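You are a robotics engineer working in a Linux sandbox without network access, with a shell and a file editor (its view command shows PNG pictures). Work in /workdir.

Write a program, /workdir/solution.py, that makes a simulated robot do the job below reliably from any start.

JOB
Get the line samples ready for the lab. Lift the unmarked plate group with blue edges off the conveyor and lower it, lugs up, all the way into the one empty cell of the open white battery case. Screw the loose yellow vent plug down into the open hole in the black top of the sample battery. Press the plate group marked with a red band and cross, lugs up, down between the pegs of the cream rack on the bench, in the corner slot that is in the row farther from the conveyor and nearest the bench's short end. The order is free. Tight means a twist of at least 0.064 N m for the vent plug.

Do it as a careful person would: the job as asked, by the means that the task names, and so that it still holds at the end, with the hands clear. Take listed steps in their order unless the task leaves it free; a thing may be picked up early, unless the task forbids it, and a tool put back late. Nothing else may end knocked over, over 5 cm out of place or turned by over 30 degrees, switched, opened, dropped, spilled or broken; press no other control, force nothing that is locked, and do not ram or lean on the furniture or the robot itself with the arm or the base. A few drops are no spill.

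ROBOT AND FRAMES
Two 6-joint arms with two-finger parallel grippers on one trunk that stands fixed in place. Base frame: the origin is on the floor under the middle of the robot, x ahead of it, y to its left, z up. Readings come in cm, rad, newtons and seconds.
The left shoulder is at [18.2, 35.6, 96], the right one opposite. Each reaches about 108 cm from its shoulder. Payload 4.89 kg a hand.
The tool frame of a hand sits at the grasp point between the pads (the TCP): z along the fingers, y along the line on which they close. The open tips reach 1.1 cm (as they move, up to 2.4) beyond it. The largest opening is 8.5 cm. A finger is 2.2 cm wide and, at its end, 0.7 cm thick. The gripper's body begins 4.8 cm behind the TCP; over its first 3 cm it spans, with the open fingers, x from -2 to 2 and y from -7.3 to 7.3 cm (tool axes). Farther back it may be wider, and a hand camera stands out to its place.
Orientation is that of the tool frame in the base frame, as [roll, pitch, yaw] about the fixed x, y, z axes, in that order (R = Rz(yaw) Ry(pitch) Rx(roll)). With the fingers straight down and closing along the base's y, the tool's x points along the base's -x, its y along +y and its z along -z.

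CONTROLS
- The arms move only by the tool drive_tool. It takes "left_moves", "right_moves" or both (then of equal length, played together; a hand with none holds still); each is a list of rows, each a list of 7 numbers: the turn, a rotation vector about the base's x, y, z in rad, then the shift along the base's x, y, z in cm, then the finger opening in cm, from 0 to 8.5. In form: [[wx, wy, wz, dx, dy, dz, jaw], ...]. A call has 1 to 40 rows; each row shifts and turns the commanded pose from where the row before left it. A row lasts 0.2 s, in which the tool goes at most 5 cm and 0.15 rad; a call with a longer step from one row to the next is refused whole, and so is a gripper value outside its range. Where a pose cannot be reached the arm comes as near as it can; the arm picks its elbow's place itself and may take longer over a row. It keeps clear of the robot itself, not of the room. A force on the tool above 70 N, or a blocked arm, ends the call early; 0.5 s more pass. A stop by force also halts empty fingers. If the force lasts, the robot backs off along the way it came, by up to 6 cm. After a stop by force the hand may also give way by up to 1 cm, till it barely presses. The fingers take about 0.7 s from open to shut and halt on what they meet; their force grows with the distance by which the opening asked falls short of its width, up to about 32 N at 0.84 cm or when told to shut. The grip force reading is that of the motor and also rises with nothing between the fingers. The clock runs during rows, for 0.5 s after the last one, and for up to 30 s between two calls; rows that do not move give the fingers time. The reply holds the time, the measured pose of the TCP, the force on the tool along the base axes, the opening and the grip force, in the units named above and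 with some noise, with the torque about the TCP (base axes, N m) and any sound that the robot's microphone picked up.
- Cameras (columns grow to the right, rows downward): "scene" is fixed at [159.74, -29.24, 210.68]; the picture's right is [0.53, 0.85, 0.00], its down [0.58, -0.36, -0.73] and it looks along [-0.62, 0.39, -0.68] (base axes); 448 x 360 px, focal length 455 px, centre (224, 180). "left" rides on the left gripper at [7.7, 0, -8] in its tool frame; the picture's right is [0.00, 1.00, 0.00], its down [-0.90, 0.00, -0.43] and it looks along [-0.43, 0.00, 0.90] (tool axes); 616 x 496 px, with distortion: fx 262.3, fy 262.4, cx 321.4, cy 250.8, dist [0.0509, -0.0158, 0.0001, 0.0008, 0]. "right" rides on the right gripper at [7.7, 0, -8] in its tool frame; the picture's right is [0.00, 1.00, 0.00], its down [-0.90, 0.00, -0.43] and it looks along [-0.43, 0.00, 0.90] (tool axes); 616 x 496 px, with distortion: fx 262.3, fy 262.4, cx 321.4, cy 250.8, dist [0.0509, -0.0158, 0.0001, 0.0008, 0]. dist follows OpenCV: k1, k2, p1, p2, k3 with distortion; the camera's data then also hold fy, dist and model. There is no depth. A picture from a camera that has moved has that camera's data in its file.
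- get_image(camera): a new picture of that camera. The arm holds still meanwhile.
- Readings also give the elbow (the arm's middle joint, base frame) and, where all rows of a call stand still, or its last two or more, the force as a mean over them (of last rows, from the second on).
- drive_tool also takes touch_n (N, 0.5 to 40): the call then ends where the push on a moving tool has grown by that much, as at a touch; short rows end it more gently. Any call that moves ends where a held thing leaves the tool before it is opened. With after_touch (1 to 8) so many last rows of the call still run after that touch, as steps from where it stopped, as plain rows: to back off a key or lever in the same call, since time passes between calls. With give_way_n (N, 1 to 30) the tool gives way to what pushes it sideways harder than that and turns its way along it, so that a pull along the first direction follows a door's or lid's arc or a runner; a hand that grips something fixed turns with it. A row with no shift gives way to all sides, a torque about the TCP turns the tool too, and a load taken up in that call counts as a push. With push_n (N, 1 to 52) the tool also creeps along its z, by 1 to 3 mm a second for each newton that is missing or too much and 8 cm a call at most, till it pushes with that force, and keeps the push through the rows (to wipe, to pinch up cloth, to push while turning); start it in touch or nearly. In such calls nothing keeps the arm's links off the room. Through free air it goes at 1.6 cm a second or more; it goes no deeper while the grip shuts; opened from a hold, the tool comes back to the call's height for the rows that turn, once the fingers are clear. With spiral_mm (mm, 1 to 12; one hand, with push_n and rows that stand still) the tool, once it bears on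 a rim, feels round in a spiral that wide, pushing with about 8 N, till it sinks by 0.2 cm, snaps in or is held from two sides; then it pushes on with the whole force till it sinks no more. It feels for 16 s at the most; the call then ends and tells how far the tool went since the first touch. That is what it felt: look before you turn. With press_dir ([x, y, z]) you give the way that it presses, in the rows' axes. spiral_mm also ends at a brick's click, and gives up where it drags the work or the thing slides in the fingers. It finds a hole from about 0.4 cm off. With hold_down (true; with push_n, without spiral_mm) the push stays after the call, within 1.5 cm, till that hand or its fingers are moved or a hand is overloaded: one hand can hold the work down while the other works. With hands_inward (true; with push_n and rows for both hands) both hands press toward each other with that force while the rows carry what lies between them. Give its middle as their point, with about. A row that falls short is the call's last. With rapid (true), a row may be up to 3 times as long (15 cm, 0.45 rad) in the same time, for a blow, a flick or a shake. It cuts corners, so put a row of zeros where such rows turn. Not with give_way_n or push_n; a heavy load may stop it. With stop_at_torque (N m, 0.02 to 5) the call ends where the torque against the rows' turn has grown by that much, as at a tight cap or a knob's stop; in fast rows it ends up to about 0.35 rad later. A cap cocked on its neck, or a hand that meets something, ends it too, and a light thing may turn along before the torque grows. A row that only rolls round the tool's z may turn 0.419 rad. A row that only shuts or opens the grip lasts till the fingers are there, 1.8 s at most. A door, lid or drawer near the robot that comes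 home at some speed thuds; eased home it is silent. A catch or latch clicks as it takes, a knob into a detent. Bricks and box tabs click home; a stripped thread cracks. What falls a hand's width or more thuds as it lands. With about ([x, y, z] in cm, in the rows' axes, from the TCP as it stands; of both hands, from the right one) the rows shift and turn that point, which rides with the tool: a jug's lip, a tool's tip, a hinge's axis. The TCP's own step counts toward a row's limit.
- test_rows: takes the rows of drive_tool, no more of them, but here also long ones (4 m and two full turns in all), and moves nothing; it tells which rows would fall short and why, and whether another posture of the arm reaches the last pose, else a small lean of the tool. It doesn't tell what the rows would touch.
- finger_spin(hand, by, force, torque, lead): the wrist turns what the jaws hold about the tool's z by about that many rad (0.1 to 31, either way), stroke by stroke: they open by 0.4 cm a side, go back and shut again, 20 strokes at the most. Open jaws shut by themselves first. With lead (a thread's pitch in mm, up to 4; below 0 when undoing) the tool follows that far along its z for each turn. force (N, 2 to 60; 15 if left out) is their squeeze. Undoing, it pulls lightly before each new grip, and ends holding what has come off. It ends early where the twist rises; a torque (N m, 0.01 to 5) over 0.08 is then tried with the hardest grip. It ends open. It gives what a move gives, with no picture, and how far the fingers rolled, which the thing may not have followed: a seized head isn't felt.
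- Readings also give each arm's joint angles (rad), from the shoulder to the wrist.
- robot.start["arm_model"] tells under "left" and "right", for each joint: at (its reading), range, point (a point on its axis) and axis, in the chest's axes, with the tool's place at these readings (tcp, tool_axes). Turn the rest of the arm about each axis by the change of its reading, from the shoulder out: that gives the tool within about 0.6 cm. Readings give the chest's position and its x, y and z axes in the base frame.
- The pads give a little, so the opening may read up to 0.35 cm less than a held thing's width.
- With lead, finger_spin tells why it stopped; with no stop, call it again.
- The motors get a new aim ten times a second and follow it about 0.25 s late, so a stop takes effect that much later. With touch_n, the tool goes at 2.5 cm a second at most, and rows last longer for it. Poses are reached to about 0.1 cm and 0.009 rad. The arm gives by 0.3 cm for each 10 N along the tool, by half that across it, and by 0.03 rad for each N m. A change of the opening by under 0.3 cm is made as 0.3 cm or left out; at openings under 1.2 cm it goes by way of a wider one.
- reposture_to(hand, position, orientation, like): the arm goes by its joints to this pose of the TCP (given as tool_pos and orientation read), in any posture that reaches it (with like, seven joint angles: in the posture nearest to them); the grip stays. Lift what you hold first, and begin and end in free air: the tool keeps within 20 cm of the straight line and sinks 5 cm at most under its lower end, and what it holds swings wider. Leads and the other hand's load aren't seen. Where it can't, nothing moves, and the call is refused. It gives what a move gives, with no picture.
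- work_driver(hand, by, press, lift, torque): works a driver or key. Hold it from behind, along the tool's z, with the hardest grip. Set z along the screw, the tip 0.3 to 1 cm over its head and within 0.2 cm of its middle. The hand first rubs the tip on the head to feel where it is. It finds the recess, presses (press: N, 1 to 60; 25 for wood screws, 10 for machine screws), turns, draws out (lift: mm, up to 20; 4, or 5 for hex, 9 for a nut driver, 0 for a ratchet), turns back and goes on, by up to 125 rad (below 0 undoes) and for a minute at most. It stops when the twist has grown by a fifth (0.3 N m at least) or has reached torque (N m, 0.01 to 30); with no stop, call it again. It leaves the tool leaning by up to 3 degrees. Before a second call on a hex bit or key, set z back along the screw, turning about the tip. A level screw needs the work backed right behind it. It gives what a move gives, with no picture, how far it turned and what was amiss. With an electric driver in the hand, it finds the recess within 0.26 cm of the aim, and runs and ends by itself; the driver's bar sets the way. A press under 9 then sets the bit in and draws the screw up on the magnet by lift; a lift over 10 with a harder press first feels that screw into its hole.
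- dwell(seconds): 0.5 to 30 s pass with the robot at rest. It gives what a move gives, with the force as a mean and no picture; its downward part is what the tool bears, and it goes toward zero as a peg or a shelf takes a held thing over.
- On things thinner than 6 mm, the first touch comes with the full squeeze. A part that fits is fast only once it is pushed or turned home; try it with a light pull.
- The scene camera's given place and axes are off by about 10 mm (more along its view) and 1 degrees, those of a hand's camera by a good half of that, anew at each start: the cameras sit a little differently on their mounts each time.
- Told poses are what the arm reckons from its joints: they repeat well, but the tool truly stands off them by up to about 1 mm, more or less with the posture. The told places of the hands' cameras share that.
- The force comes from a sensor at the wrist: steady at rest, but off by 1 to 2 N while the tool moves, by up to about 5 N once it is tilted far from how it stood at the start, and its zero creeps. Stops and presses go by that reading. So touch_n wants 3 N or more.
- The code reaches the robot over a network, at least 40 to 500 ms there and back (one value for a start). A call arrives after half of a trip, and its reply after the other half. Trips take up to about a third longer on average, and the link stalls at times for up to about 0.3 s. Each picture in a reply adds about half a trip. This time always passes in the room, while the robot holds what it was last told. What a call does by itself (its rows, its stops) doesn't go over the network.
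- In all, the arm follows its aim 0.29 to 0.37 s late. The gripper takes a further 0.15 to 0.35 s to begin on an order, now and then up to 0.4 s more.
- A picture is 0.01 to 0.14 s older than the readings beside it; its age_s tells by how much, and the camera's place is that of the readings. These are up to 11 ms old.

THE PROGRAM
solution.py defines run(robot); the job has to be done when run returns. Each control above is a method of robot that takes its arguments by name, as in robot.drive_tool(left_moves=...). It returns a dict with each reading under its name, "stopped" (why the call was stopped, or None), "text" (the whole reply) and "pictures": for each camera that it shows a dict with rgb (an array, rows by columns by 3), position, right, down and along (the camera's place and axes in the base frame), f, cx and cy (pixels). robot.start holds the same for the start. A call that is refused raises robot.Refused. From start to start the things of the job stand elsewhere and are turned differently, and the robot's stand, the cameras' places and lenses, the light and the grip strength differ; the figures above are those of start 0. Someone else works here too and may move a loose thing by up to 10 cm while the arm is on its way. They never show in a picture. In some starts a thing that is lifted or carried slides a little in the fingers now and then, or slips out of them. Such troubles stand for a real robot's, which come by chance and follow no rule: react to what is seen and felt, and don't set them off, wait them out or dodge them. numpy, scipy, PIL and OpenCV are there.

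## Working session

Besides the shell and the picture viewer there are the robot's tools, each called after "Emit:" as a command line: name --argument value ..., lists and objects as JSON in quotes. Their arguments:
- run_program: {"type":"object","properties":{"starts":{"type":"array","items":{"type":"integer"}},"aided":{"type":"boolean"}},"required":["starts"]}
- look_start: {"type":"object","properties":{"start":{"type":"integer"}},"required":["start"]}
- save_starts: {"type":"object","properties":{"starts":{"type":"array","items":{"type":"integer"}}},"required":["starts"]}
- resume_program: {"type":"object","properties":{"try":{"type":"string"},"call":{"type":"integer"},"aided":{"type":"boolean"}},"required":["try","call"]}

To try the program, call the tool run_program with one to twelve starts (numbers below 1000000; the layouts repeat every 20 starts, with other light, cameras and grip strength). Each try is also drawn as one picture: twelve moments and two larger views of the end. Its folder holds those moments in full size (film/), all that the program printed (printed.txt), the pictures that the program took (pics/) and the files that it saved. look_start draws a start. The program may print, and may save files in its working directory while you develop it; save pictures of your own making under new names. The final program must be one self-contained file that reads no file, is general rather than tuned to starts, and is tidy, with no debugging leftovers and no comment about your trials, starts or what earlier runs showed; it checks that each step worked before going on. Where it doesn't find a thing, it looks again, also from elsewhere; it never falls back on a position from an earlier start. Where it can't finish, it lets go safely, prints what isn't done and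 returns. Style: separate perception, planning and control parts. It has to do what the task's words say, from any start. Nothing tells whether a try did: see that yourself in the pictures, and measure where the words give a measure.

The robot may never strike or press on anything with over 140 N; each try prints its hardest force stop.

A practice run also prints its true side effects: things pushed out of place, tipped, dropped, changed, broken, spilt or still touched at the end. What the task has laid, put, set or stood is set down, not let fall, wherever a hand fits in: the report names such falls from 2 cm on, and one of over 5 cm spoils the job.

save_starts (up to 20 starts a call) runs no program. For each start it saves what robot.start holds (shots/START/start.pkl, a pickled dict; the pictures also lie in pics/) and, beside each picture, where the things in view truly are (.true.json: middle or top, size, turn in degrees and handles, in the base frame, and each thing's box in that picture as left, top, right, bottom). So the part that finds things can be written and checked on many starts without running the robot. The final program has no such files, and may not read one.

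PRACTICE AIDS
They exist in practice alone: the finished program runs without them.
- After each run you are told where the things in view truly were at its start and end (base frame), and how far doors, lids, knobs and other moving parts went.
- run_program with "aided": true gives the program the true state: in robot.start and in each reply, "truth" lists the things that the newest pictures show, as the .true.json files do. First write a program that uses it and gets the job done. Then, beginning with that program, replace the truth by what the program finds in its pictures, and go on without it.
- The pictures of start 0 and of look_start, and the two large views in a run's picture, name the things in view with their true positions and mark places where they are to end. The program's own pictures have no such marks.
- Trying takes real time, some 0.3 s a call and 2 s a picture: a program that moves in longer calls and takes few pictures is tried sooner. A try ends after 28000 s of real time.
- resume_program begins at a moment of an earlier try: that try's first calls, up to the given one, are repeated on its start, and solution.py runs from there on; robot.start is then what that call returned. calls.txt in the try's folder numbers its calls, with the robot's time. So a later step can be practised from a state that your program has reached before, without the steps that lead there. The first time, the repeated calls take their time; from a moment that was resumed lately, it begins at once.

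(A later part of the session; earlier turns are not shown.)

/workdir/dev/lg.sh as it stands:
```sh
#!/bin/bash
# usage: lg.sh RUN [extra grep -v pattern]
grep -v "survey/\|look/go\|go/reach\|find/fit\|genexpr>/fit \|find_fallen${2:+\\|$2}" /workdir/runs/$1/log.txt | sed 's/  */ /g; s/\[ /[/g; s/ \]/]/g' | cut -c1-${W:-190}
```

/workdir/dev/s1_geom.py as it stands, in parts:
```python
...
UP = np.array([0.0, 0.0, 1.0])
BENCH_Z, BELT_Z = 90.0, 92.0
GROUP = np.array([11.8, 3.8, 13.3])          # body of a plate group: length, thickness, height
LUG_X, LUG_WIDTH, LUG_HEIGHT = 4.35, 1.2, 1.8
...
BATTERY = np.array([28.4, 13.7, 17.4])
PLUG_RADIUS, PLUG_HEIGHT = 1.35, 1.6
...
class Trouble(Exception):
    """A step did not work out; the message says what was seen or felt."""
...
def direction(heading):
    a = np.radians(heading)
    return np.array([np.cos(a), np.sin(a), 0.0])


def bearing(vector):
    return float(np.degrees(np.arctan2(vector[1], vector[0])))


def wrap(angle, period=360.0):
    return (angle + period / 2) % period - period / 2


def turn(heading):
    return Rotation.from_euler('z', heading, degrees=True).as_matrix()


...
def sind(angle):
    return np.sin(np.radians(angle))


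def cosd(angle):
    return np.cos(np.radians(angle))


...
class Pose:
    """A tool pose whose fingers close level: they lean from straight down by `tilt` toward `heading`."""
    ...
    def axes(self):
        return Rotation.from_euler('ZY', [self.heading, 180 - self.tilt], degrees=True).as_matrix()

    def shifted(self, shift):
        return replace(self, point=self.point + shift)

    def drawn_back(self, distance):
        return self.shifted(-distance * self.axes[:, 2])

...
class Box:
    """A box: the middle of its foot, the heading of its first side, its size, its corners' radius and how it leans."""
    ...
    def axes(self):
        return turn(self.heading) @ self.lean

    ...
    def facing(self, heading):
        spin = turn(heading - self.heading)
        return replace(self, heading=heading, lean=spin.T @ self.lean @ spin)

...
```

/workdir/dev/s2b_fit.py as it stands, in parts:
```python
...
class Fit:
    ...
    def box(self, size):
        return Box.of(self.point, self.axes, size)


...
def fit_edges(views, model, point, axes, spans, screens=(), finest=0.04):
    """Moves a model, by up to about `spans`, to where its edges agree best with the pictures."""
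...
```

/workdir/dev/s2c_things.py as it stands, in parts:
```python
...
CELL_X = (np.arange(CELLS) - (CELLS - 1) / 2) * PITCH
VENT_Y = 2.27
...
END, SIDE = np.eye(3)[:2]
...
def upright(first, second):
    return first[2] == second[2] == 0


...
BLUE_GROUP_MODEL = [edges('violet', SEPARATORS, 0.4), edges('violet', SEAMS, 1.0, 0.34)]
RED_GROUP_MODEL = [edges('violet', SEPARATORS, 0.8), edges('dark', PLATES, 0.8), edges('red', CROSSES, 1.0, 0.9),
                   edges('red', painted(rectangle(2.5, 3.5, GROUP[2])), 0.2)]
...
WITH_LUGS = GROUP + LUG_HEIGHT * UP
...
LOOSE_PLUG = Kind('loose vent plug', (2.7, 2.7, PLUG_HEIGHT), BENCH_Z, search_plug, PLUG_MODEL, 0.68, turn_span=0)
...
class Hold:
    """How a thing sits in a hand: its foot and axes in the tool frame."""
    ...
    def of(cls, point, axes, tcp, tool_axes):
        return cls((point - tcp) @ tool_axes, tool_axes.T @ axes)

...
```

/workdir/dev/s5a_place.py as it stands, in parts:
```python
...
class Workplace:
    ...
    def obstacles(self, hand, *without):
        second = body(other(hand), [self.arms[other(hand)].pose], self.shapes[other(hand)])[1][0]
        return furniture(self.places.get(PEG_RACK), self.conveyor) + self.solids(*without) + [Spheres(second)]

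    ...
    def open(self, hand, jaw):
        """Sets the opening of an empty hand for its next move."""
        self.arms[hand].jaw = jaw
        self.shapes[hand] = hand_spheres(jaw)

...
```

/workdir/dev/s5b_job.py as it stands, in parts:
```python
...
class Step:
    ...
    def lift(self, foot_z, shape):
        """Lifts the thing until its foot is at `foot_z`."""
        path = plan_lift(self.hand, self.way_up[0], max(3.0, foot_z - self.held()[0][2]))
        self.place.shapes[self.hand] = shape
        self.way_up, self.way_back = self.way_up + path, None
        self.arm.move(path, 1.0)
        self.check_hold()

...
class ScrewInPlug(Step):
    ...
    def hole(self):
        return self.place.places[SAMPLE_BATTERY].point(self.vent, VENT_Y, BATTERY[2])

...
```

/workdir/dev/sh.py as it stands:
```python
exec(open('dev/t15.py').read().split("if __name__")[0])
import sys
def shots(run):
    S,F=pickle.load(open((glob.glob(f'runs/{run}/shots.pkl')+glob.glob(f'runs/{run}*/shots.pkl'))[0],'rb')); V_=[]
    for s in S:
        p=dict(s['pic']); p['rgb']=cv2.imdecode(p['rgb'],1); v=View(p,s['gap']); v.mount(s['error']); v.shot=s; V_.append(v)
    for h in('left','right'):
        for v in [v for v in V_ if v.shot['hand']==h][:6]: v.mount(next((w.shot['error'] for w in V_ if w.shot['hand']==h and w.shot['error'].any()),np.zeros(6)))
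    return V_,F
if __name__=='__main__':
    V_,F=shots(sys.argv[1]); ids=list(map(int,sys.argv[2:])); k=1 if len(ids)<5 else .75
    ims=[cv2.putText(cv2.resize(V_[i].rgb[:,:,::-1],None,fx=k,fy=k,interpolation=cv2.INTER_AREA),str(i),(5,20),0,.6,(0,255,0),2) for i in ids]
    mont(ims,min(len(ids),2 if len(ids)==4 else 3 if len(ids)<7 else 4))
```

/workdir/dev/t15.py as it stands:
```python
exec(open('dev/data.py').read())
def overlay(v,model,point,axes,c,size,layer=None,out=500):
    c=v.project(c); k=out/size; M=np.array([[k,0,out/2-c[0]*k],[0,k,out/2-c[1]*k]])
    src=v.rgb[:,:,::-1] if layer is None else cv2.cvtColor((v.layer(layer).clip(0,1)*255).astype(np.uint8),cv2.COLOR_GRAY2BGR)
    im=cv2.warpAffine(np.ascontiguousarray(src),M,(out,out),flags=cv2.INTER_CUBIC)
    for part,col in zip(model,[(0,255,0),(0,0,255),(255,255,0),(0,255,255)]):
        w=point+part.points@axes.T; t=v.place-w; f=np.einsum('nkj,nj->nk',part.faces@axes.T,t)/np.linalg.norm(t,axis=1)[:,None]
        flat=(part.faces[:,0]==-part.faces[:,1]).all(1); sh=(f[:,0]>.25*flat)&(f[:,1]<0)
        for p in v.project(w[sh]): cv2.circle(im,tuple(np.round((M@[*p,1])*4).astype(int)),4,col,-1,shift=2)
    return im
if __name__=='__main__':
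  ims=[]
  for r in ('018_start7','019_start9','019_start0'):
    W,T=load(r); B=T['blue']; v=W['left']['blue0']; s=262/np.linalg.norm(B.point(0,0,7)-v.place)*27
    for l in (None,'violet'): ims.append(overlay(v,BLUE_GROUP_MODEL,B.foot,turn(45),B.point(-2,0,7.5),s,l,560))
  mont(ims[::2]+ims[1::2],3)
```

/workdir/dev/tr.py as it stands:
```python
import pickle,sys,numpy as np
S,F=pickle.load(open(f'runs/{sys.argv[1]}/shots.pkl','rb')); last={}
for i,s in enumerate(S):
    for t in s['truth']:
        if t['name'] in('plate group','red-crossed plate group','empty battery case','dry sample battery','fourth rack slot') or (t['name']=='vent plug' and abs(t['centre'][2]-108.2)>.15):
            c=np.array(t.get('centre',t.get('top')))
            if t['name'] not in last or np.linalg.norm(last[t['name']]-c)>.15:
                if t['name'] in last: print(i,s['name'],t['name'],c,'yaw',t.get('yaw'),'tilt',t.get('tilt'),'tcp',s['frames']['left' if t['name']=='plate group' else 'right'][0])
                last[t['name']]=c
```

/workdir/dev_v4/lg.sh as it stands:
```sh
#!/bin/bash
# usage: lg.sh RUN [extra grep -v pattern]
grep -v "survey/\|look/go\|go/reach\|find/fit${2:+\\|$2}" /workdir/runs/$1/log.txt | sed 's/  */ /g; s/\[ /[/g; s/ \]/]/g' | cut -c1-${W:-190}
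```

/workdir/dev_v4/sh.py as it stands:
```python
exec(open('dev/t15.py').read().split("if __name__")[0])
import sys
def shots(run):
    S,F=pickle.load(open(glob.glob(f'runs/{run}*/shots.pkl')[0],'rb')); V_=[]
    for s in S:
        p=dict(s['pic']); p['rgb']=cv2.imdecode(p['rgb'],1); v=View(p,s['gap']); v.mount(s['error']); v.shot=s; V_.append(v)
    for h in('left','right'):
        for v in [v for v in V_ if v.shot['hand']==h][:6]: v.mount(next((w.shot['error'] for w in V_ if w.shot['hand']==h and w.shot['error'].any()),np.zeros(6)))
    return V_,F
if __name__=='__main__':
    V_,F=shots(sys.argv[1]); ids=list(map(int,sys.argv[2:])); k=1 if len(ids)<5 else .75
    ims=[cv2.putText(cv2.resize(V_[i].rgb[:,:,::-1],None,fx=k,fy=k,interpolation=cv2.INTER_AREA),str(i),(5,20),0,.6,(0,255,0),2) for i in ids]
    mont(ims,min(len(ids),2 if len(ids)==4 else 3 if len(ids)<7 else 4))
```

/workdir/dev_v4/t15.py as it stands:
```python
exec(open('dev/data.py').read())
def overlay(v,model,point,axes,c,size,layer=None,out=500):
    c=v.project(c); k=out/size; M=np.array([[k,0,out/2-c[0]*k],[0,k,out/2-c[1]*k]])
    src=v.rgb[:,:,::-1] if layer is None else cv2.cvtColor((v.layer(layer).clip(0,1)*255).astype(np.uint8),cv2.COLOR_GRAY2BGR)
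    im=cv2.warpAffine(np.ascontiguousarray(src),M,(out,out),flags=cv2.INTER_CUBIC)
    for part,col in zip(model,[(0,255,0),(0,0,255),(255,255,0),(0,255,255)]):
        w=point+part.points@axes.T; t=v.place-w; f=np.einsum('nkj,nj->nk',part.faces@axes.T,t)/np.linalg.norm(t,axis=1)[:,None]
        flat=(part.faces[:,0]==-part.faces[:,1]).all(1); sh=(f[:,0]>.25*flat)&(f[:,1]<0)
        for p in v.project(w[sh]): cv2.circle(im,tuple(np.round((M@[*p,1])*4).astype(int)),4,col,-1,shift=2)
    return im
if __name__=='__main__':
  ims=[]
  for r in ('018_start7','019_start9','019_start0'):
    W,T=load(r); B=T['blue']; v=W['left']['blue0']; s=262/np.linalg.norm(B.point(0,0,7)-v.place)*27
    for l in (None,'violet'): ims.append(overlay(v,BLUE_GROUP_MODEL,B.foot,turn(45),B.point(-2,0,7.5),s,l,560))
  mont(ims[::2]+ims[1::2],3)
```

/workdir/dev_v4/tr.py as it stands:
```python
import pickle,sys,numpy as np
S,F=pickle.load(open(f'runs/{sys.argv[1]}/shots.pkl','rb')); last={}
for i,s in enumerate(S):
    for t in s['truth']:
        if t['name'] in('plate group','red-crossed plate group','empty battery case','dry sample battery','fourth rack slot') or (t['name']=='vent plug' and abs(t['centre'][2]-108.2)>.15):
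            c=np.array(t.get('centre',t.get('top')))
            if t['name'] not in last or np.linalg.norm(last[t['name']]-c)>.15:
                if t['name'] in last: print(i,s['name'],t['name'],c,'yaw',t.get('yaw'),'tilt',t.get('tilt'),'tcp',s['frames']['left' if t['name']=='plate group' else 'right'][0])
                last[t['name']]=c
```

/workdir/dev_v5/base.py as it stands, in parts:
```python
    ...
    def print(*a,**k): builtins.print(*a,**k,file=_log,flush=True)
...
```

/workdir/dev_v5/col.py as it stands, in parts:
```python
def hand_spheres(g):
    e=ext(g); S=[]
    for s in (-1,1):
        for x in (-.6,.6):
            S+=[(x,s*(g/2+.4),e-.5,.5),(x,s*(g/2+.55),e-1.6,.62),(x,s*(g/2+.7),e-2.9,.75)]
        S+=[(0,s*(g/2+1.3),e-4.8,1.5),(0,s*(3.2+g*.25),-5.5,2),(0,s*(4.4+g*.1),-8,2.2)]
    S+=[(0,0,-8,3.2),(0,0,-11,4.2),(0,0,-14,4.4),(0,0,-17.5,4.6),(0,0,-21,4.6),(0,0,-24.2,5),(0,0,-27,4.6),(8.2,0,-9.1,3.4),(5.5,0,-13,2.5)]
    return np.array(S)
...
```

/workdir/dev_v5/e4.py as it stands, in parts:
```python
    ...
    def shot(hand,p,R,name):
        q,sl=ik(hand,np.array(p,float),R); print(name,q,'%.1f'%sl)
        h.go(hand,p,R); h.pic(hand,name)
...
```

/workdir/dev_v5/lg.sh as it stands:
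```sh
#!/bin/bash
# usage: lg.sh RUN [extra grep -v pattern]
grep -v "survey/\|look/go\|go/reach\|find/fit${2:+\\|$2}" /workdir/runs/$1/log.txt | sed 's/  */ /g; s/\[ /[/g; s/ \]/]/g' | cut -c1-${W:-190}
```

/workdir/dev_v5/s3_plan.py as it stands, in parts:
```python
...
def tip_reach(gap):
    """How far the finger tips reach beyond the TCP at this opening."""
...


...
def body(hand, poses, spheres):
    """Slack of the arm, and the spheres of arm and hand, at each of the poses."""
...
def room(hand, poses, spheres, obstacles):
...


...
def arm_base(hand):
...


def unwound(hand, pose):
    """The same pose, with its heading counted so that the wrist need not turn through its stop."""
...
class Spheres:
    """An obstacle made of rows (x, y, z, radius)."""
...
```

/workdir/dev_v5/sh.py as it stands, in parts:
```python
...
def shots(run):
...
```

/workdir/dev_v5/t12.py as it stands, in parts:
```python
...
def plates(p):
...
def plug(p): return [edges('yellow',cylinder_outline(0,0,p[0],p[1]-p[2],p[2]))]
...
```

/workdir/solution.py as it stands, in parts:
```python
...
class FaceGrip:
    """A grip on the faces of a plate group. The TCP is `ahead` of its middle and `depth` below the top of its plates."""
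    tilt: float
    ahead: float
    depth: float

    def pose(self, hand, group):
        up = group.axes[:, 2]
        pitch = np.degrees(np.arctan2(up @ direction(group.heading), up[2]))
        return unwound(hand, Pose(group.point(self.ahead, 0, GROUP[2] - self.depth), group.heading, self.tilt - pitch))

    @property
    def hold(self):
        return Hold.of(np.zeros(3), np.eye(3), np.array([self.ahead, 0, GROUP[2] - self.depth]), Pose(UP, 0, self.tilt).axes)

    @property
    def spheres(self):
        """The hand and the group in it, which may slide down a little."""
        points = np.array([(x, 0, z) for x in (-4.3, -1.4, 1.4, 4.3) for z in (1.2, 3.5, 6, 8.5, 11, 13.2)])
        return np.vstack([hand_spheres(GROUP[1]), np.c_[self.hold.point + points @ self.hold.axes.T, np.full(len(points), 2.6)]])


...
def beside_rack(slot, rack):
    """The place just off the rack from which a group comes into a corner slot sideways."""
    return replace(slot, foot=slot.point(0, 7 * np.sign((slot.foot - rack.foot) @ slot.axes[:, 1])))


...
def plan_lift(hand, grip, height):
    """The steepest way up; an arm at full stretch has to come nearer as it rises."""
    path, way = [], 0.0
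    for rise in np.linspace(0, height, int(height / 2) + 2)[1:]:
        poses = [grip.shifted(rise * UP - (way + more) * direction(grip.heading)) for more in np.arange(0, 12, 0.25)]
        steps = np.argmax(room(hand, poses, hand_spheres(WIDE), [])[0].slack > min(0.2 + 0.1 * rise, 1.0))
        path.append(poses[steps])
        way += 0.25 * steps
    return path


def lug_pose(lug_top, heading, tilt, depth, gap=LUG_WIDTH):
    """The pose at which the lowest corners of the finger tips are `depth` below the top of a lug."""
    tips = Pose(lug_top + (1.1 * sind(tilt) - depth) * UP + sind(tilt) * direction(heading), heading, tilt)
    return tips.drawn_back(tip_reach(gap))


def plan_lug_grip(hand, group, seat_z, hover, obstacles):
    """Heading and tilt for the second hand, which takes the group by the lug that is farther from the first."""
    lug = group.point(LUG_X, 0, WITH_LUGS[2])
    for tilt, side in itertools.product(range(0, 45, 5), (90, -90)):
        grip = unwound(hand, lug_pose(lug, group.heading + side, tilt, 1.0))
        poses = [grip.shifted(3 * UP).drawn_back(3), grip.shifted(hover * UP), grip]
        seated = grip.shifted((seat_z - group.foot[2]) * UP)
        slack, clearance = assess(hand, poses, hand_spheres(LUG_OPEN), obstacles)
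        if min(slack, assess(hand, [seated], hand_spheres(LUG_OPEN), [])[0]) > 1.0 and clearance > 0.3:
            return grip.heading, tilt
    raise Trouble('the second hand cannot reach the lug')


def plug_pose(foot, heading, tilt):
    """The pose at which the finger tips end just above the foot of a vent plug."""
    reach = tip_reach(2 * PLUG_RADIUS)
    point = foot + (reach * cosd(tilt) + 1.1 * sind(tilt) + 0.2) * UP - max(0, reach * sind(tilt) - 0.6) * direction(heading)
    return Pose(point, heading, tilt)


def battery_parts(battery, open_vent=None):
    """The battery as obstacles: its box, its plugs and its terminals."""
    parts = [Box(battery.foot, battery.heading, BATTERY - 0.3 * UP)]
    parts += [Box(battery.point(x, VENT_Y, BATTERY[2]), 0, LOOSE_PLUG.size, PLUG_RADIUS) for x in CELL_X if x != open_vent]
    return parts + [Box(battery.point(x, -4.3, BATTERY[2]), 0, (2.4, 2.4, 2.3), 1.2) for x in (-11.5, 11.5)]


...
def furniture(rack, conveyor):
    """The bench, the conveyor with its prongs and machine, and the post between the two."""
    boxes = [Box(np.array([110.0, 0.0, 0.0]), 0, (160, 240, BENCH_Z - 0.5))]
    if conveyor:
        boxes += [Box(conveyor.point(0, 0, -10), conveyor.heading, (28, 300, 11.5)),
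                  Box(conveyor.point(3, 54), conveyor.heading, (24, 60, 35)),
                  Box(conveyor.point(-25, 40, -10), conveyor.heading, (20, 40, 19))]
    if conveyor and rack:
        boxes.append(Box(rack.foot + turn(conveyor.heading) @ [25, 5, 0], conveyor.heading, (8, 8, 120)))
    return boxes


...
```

```bash
cd /workdir; cat > dev/t41.py <<'EOF'
exec(open('dev/sh.py').read().split("if __name__=='__main__':\n    V_")[0])
for r in ['029_start44','029_start55','029_start64','029_start75']:
    V_,F=shots(r)
    fs=[f for f in F if 'fit_held' in f['who'] and len(f['views'])==3]
    for f in fs[::4]:
        vs=[V_[i] for i in f['views']]; red=vs[0].shot['hand']=='left'; h='right' if red else 'left'
        t=[t for v in vs for t in v.shot['truth'] if t['name']==('red-crossed plate group' if red else 'plate group')][0]
        P=unwound(h,Pose.of(*vs[0].shot['frames'][h],0)); hand=Spheres(body(h,[P],hand_spheres(3.8))[1][0])
        o=[]
        for nm,model,views,scr in ([('both',RED_GROUP_MODEL+BLUE_GROUP_MODEL,vs,[]),('red',RED_GROUP_MODEL,vs,[]),('red scr',RED_GROUP_MODEL,vs[:2],[hand])] if red else [('blue',BLUE_GROUP_MODEL,vs,[])]):
            fits=[fit_edges(views,model,f['point']-s*UP,f['axes'],f['spans'],scr) for s in range(4)]
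            b=max(fits,key=lambda f:f.score)
            o.append('%s %s err %s n%d'%(nm,np.array([x.score for x in fits]),(b.point+b.axes[:,2]*7.5-t['centre'])@b.axes,b.samples))
        print(r,*o,sep='\n    ')
EOF
python dev/t41.py
```

```text
029_start44
    both [0.45 0.44 0.45 0.26] err [ 0.03 -0.05 -0.24] n513
    red [0.51 0.52 0.41 0.21] err [ 0.   -0.05  0.18] n249
    red scr [0.56 0.56 0.44 0.25] err [ 0.03 -0.1   0.22] n204
029_start44
    blue [0.69 0.69 0.58 0.56] err [-0.02  0.01 -0.28] n325
029_start55
    both [0.44 0.44 0.31 0.26] err [-0.02  0.11 -0.09] n614
    red [0.4  0.41 0.22 0.17] err [-0.06  0.15  0.07] n372
    red scr [0.48 0.46 0.31 0.25] err [-0.02  0.09  0.21] n303
029_start55
    both [0.44 0.44 0.29 0.28] err [-0.01  0.01  0.06] n619
    red [0.4  0.4  0.2  0.16] err [-0.01  0.02  0.06] n376
    red scr [0.47 0.47 0.28 0.24] err [ 0.02 -0.03  0.19] n298
029_start55
    blue [0.72 0.72 0.72 0.52] err [ 0.01 -0.05 -0.28] n339
029_start64
    both [0.26 0.34 0.42 0.42] err [-0.13 -0.01 -0.02] n623
    red [0.21 0.35 0.45 0.44] err [-0.2   0.03  0.32] n317
    red scr [0.26 0.49 0.52 0.52] err [-0.11  0.04  0.45] n236
029_start64
    blue [0.71 0.71 0.71 0.59] err [ 0.06 -0.02 -0.34] n318
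029_start75
    both [0.42 0.42 0.25 0.25] err [-0.1   0.12 -0.07] n613
    red [0.39 0.38 0.2  0.16] err [-0.05  0.02  0.46] n371
    red scr [0.48 0.47 0.28 0.24] err [-0.05  0.06  0.39] n303
029_start75
    blue [0.66 0.66 0.56 0.55] err [ 0.   -0.06 -0.45] n324
```

```bash
cd /workdir; W=200 dev/lg.sh 029_start64 "tex" | awk '/^#/{t=$2} t>255 && t<345' | cut -c1-170 | head -34; python dev/tr.py 029_start64 | grep plug | cut -c1-150
```

```text
#97 257 r work/screw [87.73 -31.67 111.15] -28/5.1 F [0.7 0.6 0.1] T [-0.16 -0.01 0.02] g 2.68 21.4 
#98 259 r work/screw/grip [87.74 -31.68 111.19] -28/5.1 F [-0.1 0.8 -0.4] T [-0.14 -0.01 0.] g 3.68 0.0 
#99 264 r work/screw [87.75 -31.74 111.2] 42/4.8 F [0.1 0.1 0.2] T [-0.02 0.03 0.] g 3.68 0.0 
#100 266 r work/screw/grip [87.71 -31.67 111.22] 42/4.8 F [-2.3 2.4 -0.3] T [-0.04 0.06 -0.01] g 2.68 21.2 
#101 271 r work/screw [87.69 -31.66 111.16] -28/4.8 F [-1.9 2.3 0.5] T [0.07 0.14 0.02] g 2.68 21.0 
#102 273 r work/screw/grip [87.75 -31.72 111.17] -28/4.8 F [0. 0.4 -0.3] T [-0.06 -0.01 0.01] g 3.64 0.0 
#103 278 r work/screw [87.73 -31.67 111.22] 42/4.9 F [0.1 0.3 -0.1] T [-0.05 0. 0.] g 3.68 0.1 
#104 280 r work/screw/grip [87.72 -31.66 111.23] 42/4.9 F [-2.3 2.1 0.4] T [-0.04 0.02 0.] g 2.68 20.9 
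#105 285 r work/screw [87.73 -31.67 111.14] -27/4.7 F [0.3 -0.7 -0.8] T [-0.09 0. 0.34] g 2.68 21.1 
#106 287 r work/screw/grip [87.73 -31.67 111.14] -28/4.7 F [0. 0.3 -0.6] T [-0.07 -0.01 0.01] g 3.68 0.1 
#107 292 r work/screw [87.77 -31.73 111.16] 42/4.9 F [0.3 0.5 -0.7] T [-0.07 0.04 -0.01] g 3.68 0.1 
#108 293 r work/screw/grip [87.67 -31.72 111.49] 42/4.9 F [0.5 -0.1 0.6] T [0.06 0.02 -0.01] g 1.88 0.1 stopped in row 3 (right hand): the held thing left the tool; the c
PRINT Trying to screw the vent plug into the sample battery: the right hand stopped in row 3 (right hand): the held thing left the tool; the commanded pose is now the mea
#109 295 r recover/grip [87.67 -31.72 111.5] 42/4.9 F [0.3 -0.4 0.5] T [0.08 0.02 -0.01] g 1.88 0.1 
#110 297 r let_go/let_go/grip [87.67 -31.72 111.5] 42/4.9 F [0.1 -0.2 -0.2] T [0.02 0.01 0.] g 3.68 0.0 
#111 299 r let_go/back_off/move [87.72 -31.72 114.01] 42/4.9 F [0. 0. -0.5] T [0. 0. 0.] g 3.68 0.1 
 fit refit/fit [28, 29] [81.42 -22.01 90.] 134.2 pitch -0.0 moved [-0.02 0. 0.] 0.73/0.71/374 ERR dry sampl [-0.16 -0.01 0.05] 0.2 tilt 0
#117 312 r return_to_plug/meets/shift [87.67 -31.72 110.52] 42/4.9 F [-0.1 -0.3 -0.3] T [0.04 -0.03 0.01] g 3.68 0.1 {'touch_n': 5} 
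#118 314 r work/return_to_plug/grip [87.67 -31.7 110.53] 42/4.9 F [-0.2 0.5 0.] T [0.06 0.01 0.03] g 2.68 35.0 
#119 316 r work/screw/grip [87.67 -31.7 110.53] 42/4.9 F [0.3 -0.3 -0.1] T [0.04 0.01 0.07] g 2.68 21.3 
#120 320 r work/screw [87.71 -31.68 110.53] -27/5.1 F [-0.3 -0.5 -0.2] T [-0.12 -0.02 0.23] g 2.68 21.2 
#121 322 r work/screw/grip [87.72 -31.67 110.53] -28/5.1 F [0.5 0.5 -0.6] T [-0.07 0.05 -0.02] g 3.68 0.1 
#122 327 r work/screw [87.75 -31.74 110.51] 42/5.1 F [0.1 0.6 -0.6] T [-0.09 0. 0.] g 3.68 0.1 
#123 329 r work/screw/grip [87.68 -31.67 110.51] 42/5.1 F [0.2 0.7 -0.4] T [-0.06 0.01 0.] g 2.68 23.9 
#124 334 r work/screw [87.73 -31.68 110.51] -27/5.1 F [-0.1 -0.2 -0.4] T [-0.12 -0.03 0.3] g 2.68 24.7 
#125 336 r work/screw/grip [87.73 -31.68 110.5] -28/5.1 F [-0.3 0.8 -0.2] T [-0.12 -0.05 -0.01] g 3.68 0.1 
#126 338 r let_go/let_go/grip [87.73 -31.68 110.51] -28/5.1 F [0. 0.6 -0.4] T [-0.09 -0.02 0.] g 3.68 0.0 
#127 340 r let_go/back_off/move [87.73 -31.72 114.58] -28/5.0 F [-0.1 0.5 -0.8] T [-0.09 -0.02 -0.02] g 3.68 0.0 
 fit refit/fit [30, 31] [81.42 -22.01 90.] 134.2 pitch -0.0 moved [0. 0. 0.] 0.73/0.70/373 ERR dry sampl [-0.16 -0.01 0.05] 0.2 tilt 0
 fit refit/fit [32, 33] [97.98 -2.16 90.] 45.3 pitch -0.0 moved [-0.08 0.08 0.] 0.56/0.36/260 
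 fit refit/fit [34, 35] [42.25 4.52 90.] 45.4 pitch -0.0 moved [0. 0.04 0.] 0.76/0.69/286 ERR red-cross [0.12 -0.1 0.05] 0.4 tilt 0
 fit confirm/fit [36] [42.22 4.49 90.] 44.8 pitch -0.0 moved [-0.04 -0. 0.] 0.63/0.28/104 ERR red-cross [0.07 -0.09 0.05] -0.2 tilt 0
17 recover/trace/look vent plug [62.8 -5.5 90.8] yaw 46.0 tilt 0 tcp [ 63.02  -4.95 111.92]
27 work/bring vent plug [ 87.  -32.3 111. ] yaw 16.0 tilt 5 tcp [ 87.6  -31.67 113.69]
```

```bash
cd /workdir; rm -rf dev_v6; cp -r dev dev_v6; cat > dev/s3b_grips.py <<'EOF'
# ======================================================================================================
# Planning: grips
# ======================================================================================================

WIDE, NARROW, PLUG_OPEN, LUG_OPEN = 7.0, 4.8, 3.7, 3.0    # finger openings round a group, the plug and a lug
LUG_DEPTH = 1.1
DRAG_WAY = 5.5                               # so far a group can be drawn toward the edge of the belt and still stand
GROUP_SPHERES = np.array([(x, 0, z, 2.6) for x in (-4.3, -1.4, 1.4, 4.3) for z in (1.2, 3.5, 6, 8.5, 11, 13.2)])


@dataclass
class Grip:
    """The tool's pose in a thing's own frame, the width that the fingers close on, and their opening before."""
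    local: Pose
    width: float
    opening: float
    merit: float = 0.0

    @property
    def hold(self):
        return Hold.of(np.zeros(3), np.eye(3), self.local.point, self.local.axes)

    @property
    def flipped(self):
        """The same grip with the hand rolled by half a turn."""
        return replace(self, local=Pose(self.local.point, self.local.heading + 180, -self.local.tilt))

    def pose(self, hand, thing):
        return unwound(hand, Pose.of(thing.point(*self.local.point), thing.axes @ self.local.axes, 0.0))

    def suits(self, thing):
        """The fingers close level, so they only get round what leans little across them."""
        return abs((thing.axes @ self.local.axes)[2, 1]) < 0.13 * (self.opening - self.width)

    def assess(self, hand, thing, rise, obstacles):
        """Slack and clearance on the way down to the thing."""
        if not self.suits(thing):
            return -99.0, -99.0
        poses = [self.pose(hand, thing).shifted(z * UP) for z in range(0, rise + 1, 2)]
        return assess(hand, poses, hand_spheres(self.opening), obstacles)


@dataclass
class Move:
    """A thing is gripped and brought to a target: through the air, or with the hand on `path` and without a lift."""
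    thing: Box
    grip: Grip
    target: Box = None
    path: list = None


def face_grip(tilt, ahead, depth, opening=WIDE):
    """A grip on the faces of a plate group. The TCP is `ahead` of its middle and `depth` below the top of its plates."""
    merit = 2 * depth - 2 * (tilt < 0) - 15 * (opening < WIDE)
    return Grip(Pose(np.array([ahead, 0, GROUP[2] - depth]), 0, tilt), GROUP[1], opening, merit)


def lug_pose(lug_top, heading, tilt, depth, gap=LUG_WIDTH):
    """The pose at which the lowest corners of the finger tips are `depth` below the top of a lug."""
    tips = Pose(lug_top + (1.1 * sind(tilt) - depth) * UP + sind(tilt) * direction(heading), heading, tilt)
    return tips.drawn_back(tip_reach(gap))


def lug_grip(side, heading, tilt, flipped):
    grip = Grip(lug_pose(np.array([side * LUG_X, 0, WITH_LUGS[2]]), heading, tilt, 1.2), LUG_WIDTH, LUG_OPEN)
    return grip.flipped if flipped else grip


def plug_pose(foot, heading, tilt):
    """The pose at which the finger tips end just above the foot of a vent plug."""
    reach = tip_reach(2 * PLUG_RADIUS)
    point = foot + (reach * cosd(tilt) + 1.1 * sind(tilt) + 0.2) * UP - max(0, reach * sind(tilt) - 0.6) * direction(heading)
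    return Pose(point, heading, tilt)


def plug_grip(tilt, short=0.0, from_below=False):
    pose = plug_pose(-short * END, 0, tilt)
    if from_below:
        pose = Pose(pose.point * [1, 1, -1] + PLUG_HEIGHT * UP, 0, 180 - tilt)
    return Grip(pose, 2 * PLUG_RADIUS, PLUG_OPEN + 1, -0.05 * tilt - 50 * from_below)


# These grips keep the palm and the knuckles off the lugs. Those for the belt leave the far lug free for the other hand.
BENCH_GRIPS = [face_grip(side * tilt, side * ahead, depth, opening) for opening in (WIDE, NARROW) for side in (1, -1)
               for tilt, ahead, depth in ((20, 0.3, 2.3), (15, 0.0, 2.3), (8, 0.0, 2.3), (20, -0.3, 1.3), (15, -0.2, 1.3),
                                          (35, -0.3, 0.5), (10, 0.0, 0.5))]
BELT_GRIPS = [face_grip(50 + k, -1.1 - 0.05 * k, 0.6 - 0.03 * k) for k in range(6)]
FALLEN_GROUP_GRIPS = BENCH_GRIPS + [BELT_GRIPS[0], BELT_GRIPS[0].flipped]
FALLEN_PLUG_GRIPS = [plug_grip(0), plug_grip(20), plug_grip(45, 0.3), plug_grip(45, 0.3, from_below=True)]
FALLEN_PLUG_GRIPS += [grip.flipped for grip in FALLEN_PLUG_GRIPS]


def both_ways(box):
    return [box, box.facing(box.heading + 180)]


def best_of(options):
    """From pairs of a merit and a plan, the best plan or None."""
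    return max(options, key=lambda option: option[0], default=(0, None))[1]


def plan_transfer(hand, grips, things, targets, obstacles):
    """A move whose grip can both lift the thing, given in its equal attitudes, and lower it to one of the targets."""
    def usable(grip, boxes, rise):
        rated = [(box, *grip.assess(hand, box, rise, obstacles)) for box in boxes]
        return [(box, slack, clearance) for box, slack, clearance in rated if slack > 0.5 and clearance > 0.3]

    options = []
    for grip in grips:
        sources = usable(grip, things, 8)
        for (thing, *at_source), (target, *at_target) in itertools.product(sources, usable(grip, targets, 10) if sources else []):
            slack, clearance = np.minimum(at_source, at_target)
            swing = abs(grip.pose(hand, thing).heading - grip.pose(hand, target).heading)
            merit = grip.merit + 10 * min(clearance, 1.2) + 2 * min(slack, 3) - 0.02 * swing - 0.5 * target.tilt
            options.append((merit, Move(thing, grip, target)))
    return best_of(options)


def beside_rack(slot, rack):
    """The place just off the rack from which a group comes into a corner slot sideways."""
    return replace(slot, foot=slot.point(0, 7 * np.sign((slot.foot - rack.foot) @ slot.axes[:, 1])))


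def plan_belt_grip(hand, group, conveyor, obstacles):
    """A grip for the group, or None. The closing fingers may turn it back in line with the prongs."""
    skew = np.clip(wrap(conveyor.heading - group.heading, 180), -10, 10)
    for way, share, grip in itertools.product(both_ways(group), (0, 0.5, 1), BELT_GRIPS):
        source = way.facing(way.heading + share * skew)
        slack, clearance = grip.assess(hand, source, 0, obstacles)
        if slack > 0.4 and clearance > 0.8:
            return Move(source, grip)
    return None


def plan_drag(hand, group, conveyor, obstacles):
    """For a group beyond reach: a grip at its near end that draws it nearer along the prongs, or None."""
    outward = direction(conveyor.heading)
    way, options = DRAG_WAY + (group.foot - conveyor.foot) @ outward, []
    for tilt, short, skew in itertools.product(range(40, 59, 2), (5.5, 5.9, 6.3), (0, -4, 4)):
        grip = Grip(Pose(np.array([-short, 0, GROUP[2] - 0.9]), conveyor.heading + skew - group.heading, tilt), GROUP[1], WIDE)
        first = grip.pose(hand, group)
        path = [Pose(first.point + 0.8 * UP * (0 < d < way) - d * outward, first.heading, first.tilt - 2 * d)
                for d in np.linspace(0, way, 9)]
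        slack, clearance = assess(hand, path, hand_spheres(WIDE), obstacles)
        if way > 1 and slack > 0 and clearance > 0.3 and grip.suits(group):
            merit = min(slack, 0.6) + min(slack, clearance - 0.5, 0.6) - 0.3 * short - 0.04 * abs(skew)
            options.append((merit, Move(group, grip, group.shifted(-way * outward), path[1:])))
    return best_of(options)


def stood_up(group, share):
    """The group turned about the lower edge of its foot, by a share of the way to upright."""
    roll = np.arctan2(group.axes[2, 1], group.axes[2, 2])
    edge = -np.sign(roll) * GROUP[1] / 2 * SIDE
    axes = group.axes @ Rotation.from_rotvec(-share * roll * END).as_matrix()
    return Box.of(group.point(*edge) - axes @ edge, axes, group.size)


def plan_by_lug(hand, boxes, sides, tilts, obstacles):
    """A move that leads a group through the boxes by one lug, or None. The lug may turn between the fingers."""
    least = min(boxes[0].clearance(obstacles), 0.3) - 0.2
    if min(box.clearance(obstacles) for box in boxes) < least:
        return None
    options = []
    for side, heading, tilt, flipped, lag in itertools.product(sides, (90, -90), tilts, (False, True), (0, 0.5, 1)):
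        grips = [lug_grip(side, heading, tilt * (1 - lag * share), flipped) for share in np.linspace(0, 1, len(boxes))]
        path = [grip.pose(hand, box) for grip, box in zip(grips, boxes)]
        slack, clearance = assess(hand, [path[0].shifted(4 * UP), *path, path[-1].shifted(4 * UP)], hand_spheres(LUG_OPEN), obstacles)
        if slack > 0.5 and clearance > 0.3 and grips[0].suits(boxes[0]):
            merit = 10 * min(clearance, 0.8) + min(slack, 3) - 4 * lag - 0.05 * tilt
            options.append((merit, Move(boxes[0], grips[0], boxes[-1], path[1:])))
    return best_of(options)


def plan_stand_up(hand, group, obstacles):
    """For a group that lies on a face. If there is no room beyond its foot, it is drawn along as it rises."""
    lugward = direction(bearing(group.axes[:, 2]))
    for way in (0, 3, 6):
        boxes = [stood_up(group, share).shifted(way * min(1, 2 * share) * lugward) for share in np.linspace(0, 1, 10)]
        if move := plan_by_lug(hand, boxes, (1, -1), (45, 60, 75), obstacles):
            return move
    return None


def plan_pull(hand, group, open_place, obstacles):
    """For a group that stands too near a wall for the fingers: draws it along its length toward an open place."""
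    ahead = (open_place - group.foot) @ group.axes[:, 0]
    side = np.sign(ahead)
    for way in np.arange(3, abs(ahead) + 3, 3):
        boxes = [group.shifted(side * d * direction(group.heading) + 0.3 * UP * (0 < d < way)) for d in np.arange(0, way + 1, 1.5)]
        if plan_transfer(hand, BENCH_GRIPS, both_ways(boxes[-1]), both_ways(boxes[-1]), obstacles):
            return plan_by_lug(hand, boxes, [side], (0, 15, 30), obstacles)
    return None


def plan_lift(hand, grip, height):
    """The steepest way up; an arm at full stretch has to come nearer as it rises."""
    path, way = [], 0.0
    for rise in np.linspace(0, height, int(height / 2) + 2)[1:]:
        poses = [grip.shifted(rise * UP - (way + more) * direction(grip.heading)) for more in np.arange(0, 12, 0.25)]
        steps = np.argmax(room(hand, poses, hand_spheres(WIDE), [])[0].slack > min(0.2 + 0.1 * rise, 1.0))
        path.append(poses[steps])
        way += 0.25 * steps
    return path


def plan_lug_grip(hand, group, seat_z, hover, obstacles):
    """Heading and tilt for the second hand, which takes the group by the lug that is farther from the first."""
    lug = group.point(LUG_X, 0, WITH_LUGS[2])
    for tilt, side in itertools.product(range(0, 45, 5), (90, -90)):
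        grip = unwound(hand, lug_pose(lug, group.heading + side, tilt, 1.0))
        poses = [grip.shifted(3 * UP).drawn_back(3), grip.shifted(hover * UP), grip]
        seated = grip.shifted((seat_z - group.foot[2]) * UP)
        slack, clearance = assess(hand, poses, hand_spheres(LUG_OPEN), obstacles)
        if min(slack, assess(hand, [seated], hand_spheres(LUG_OPEN), [])[0]) > 1.0 and clearance > 0.3:
            return grip.heading, tilt
    raise Trouble('the second hand cannot reach the lug')


def battery_parts(battery, open_vent=None):
    """The battery as obstacles: its box, its plugs and its terminals."""
    parts = [Box(battery.foot, battery.heading, BATTERY - 0.3 * UP)]
    parts += [Box(battery.point(x, VENT_Y, BATTERY[2]), 0, LOOSE_PLUG.size, PLUG_RADIUS) for x in CELL_X if x != open_vent]
    return parts + [Box(battery.point(x, -4.3, BATTERY[2]), 0, (2.4, 2.4, 2.3), 1.2) for x in (-11.5, 11.5)]


@dataclass
class PlugPlan:
    pick: Move
    first: float            # each stroke turns the hand from this heading ...
    last: float             # ... clockwise to this one

    @property
    def tilt(self):
        return self.pick.grip.local.tilt


def plan_plug(hand, plug, hole, obstacles):
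    """The least tilt that lets the hand both pick the upright plug up and turn it in its hole, or None."""
    options = []
    for tilt in range(0, 50, 5) if plug.tilt < 15 else []:
        headings = bearing(hole - arm_base(hand)) + np.arange(-75, 76, 5)
        arm, clearance = room(hand, [plug_pose(hole + z * UP, h, tilt) for z in (0, 2.5) for h in headings],
                              hand_spheres(PLUG_OPEN), obstacles)
        free = ((arm.slack > 0.5) & (clearance > 0.1)).reshape(2, -1).all(0)
        stroke = max((list(h for h, _ in run) for ok, run in itertools.groupby(zip(headings, free), lambda p: p[1]) if ok),
                     key=len, default=[0])
        headings = bearing(plug.foot - arm_base(hand)) + np.arange(-150, 151, 10)
        rises = range(0, int(hole[2] + 5 - plug.foot[2]), 3)
        arm, clearance = room(hand, [plug_pose(plug.foot + z * UP, h, tilt) for z in rises for h in headings],
                              hand_spheres(PLUG_OPEN + 1), obstacles[1:])
        clearance = np.where(arm.slack > 0.5, clearance, -9).reshape(-1, len(headings)).min(0)
        best = (np.minimum(clearance, 3) - 0.005 * np.abs(headings - stroke[-1])).argmax()
        middle, half = np.mean(stroke), min(35, np.ptp(stroke) / 2)
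        if half >= 10 and clearance[best] > 0.4:
            merit = min(half, 25) + 10 * min(clearance[best], 1.2) - 0.3 * tilt
            options.append((merit, PlugPlan(Move(plug.facing(headings[best]), plug_grip(tilt)), middle + half, middle - half)))
    return best_of(options)


def furniture(rack, conveyor):
    """The bench, the conveyor with its prongs and machine, and the post between the two."""
    boxes = [Box(np.array([110.0, 0.0, 0.0]), 0, (160, 240, BENCH_Z - 0.5))]
    if conveyor:
        boxes += [Box(conveyor.point(0, 0, -10), conveyor.heading, (28, 300, 11.5)),
                  Box(conveyor.point(3, 54), conveyor.heading, (24, 60, 35)),
                  Box(conveyor.point(-25, 40, -10), conveyor.heading, (20, 40, 19))]
    if conveyor and rack:
        boxes.append(Box(rack.foot + turn(conveyor.heading) @ [25, 5, 0], conveyor.heading, (8, 8, 120)))
    return boxes


EOF
grep -n "obstacles + \[battery\]\|plan_plug" -r dev_v6/s*.py dev/t20.py | cut -c1-200
```

```text
dev_v6/s3b_grips.py:140:def plan_plug(hand, plug, battery, vent, obstacles):
dev_v6/s3b_grips.py:154:                              hand_spheres(PLUG_OPEN + 1), obstacles + [battery])
dev_v6/s5b_job.py:351:        self.plan = plan = plan_plug('right', plug, place.places[SAMPLE_BATTERY], self.vent,
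dev/t20.py:27:    r=tr(lambda:plan_plug('right',L['plug'],L['bat'],CELL_X[0],F[1:]+[L['case'],L['red'],L['rack']])); o.append(r if isinstance(r,str) else 't%d pick %d %d..%d'%(r.tilt,r.pick_heading,r.
```

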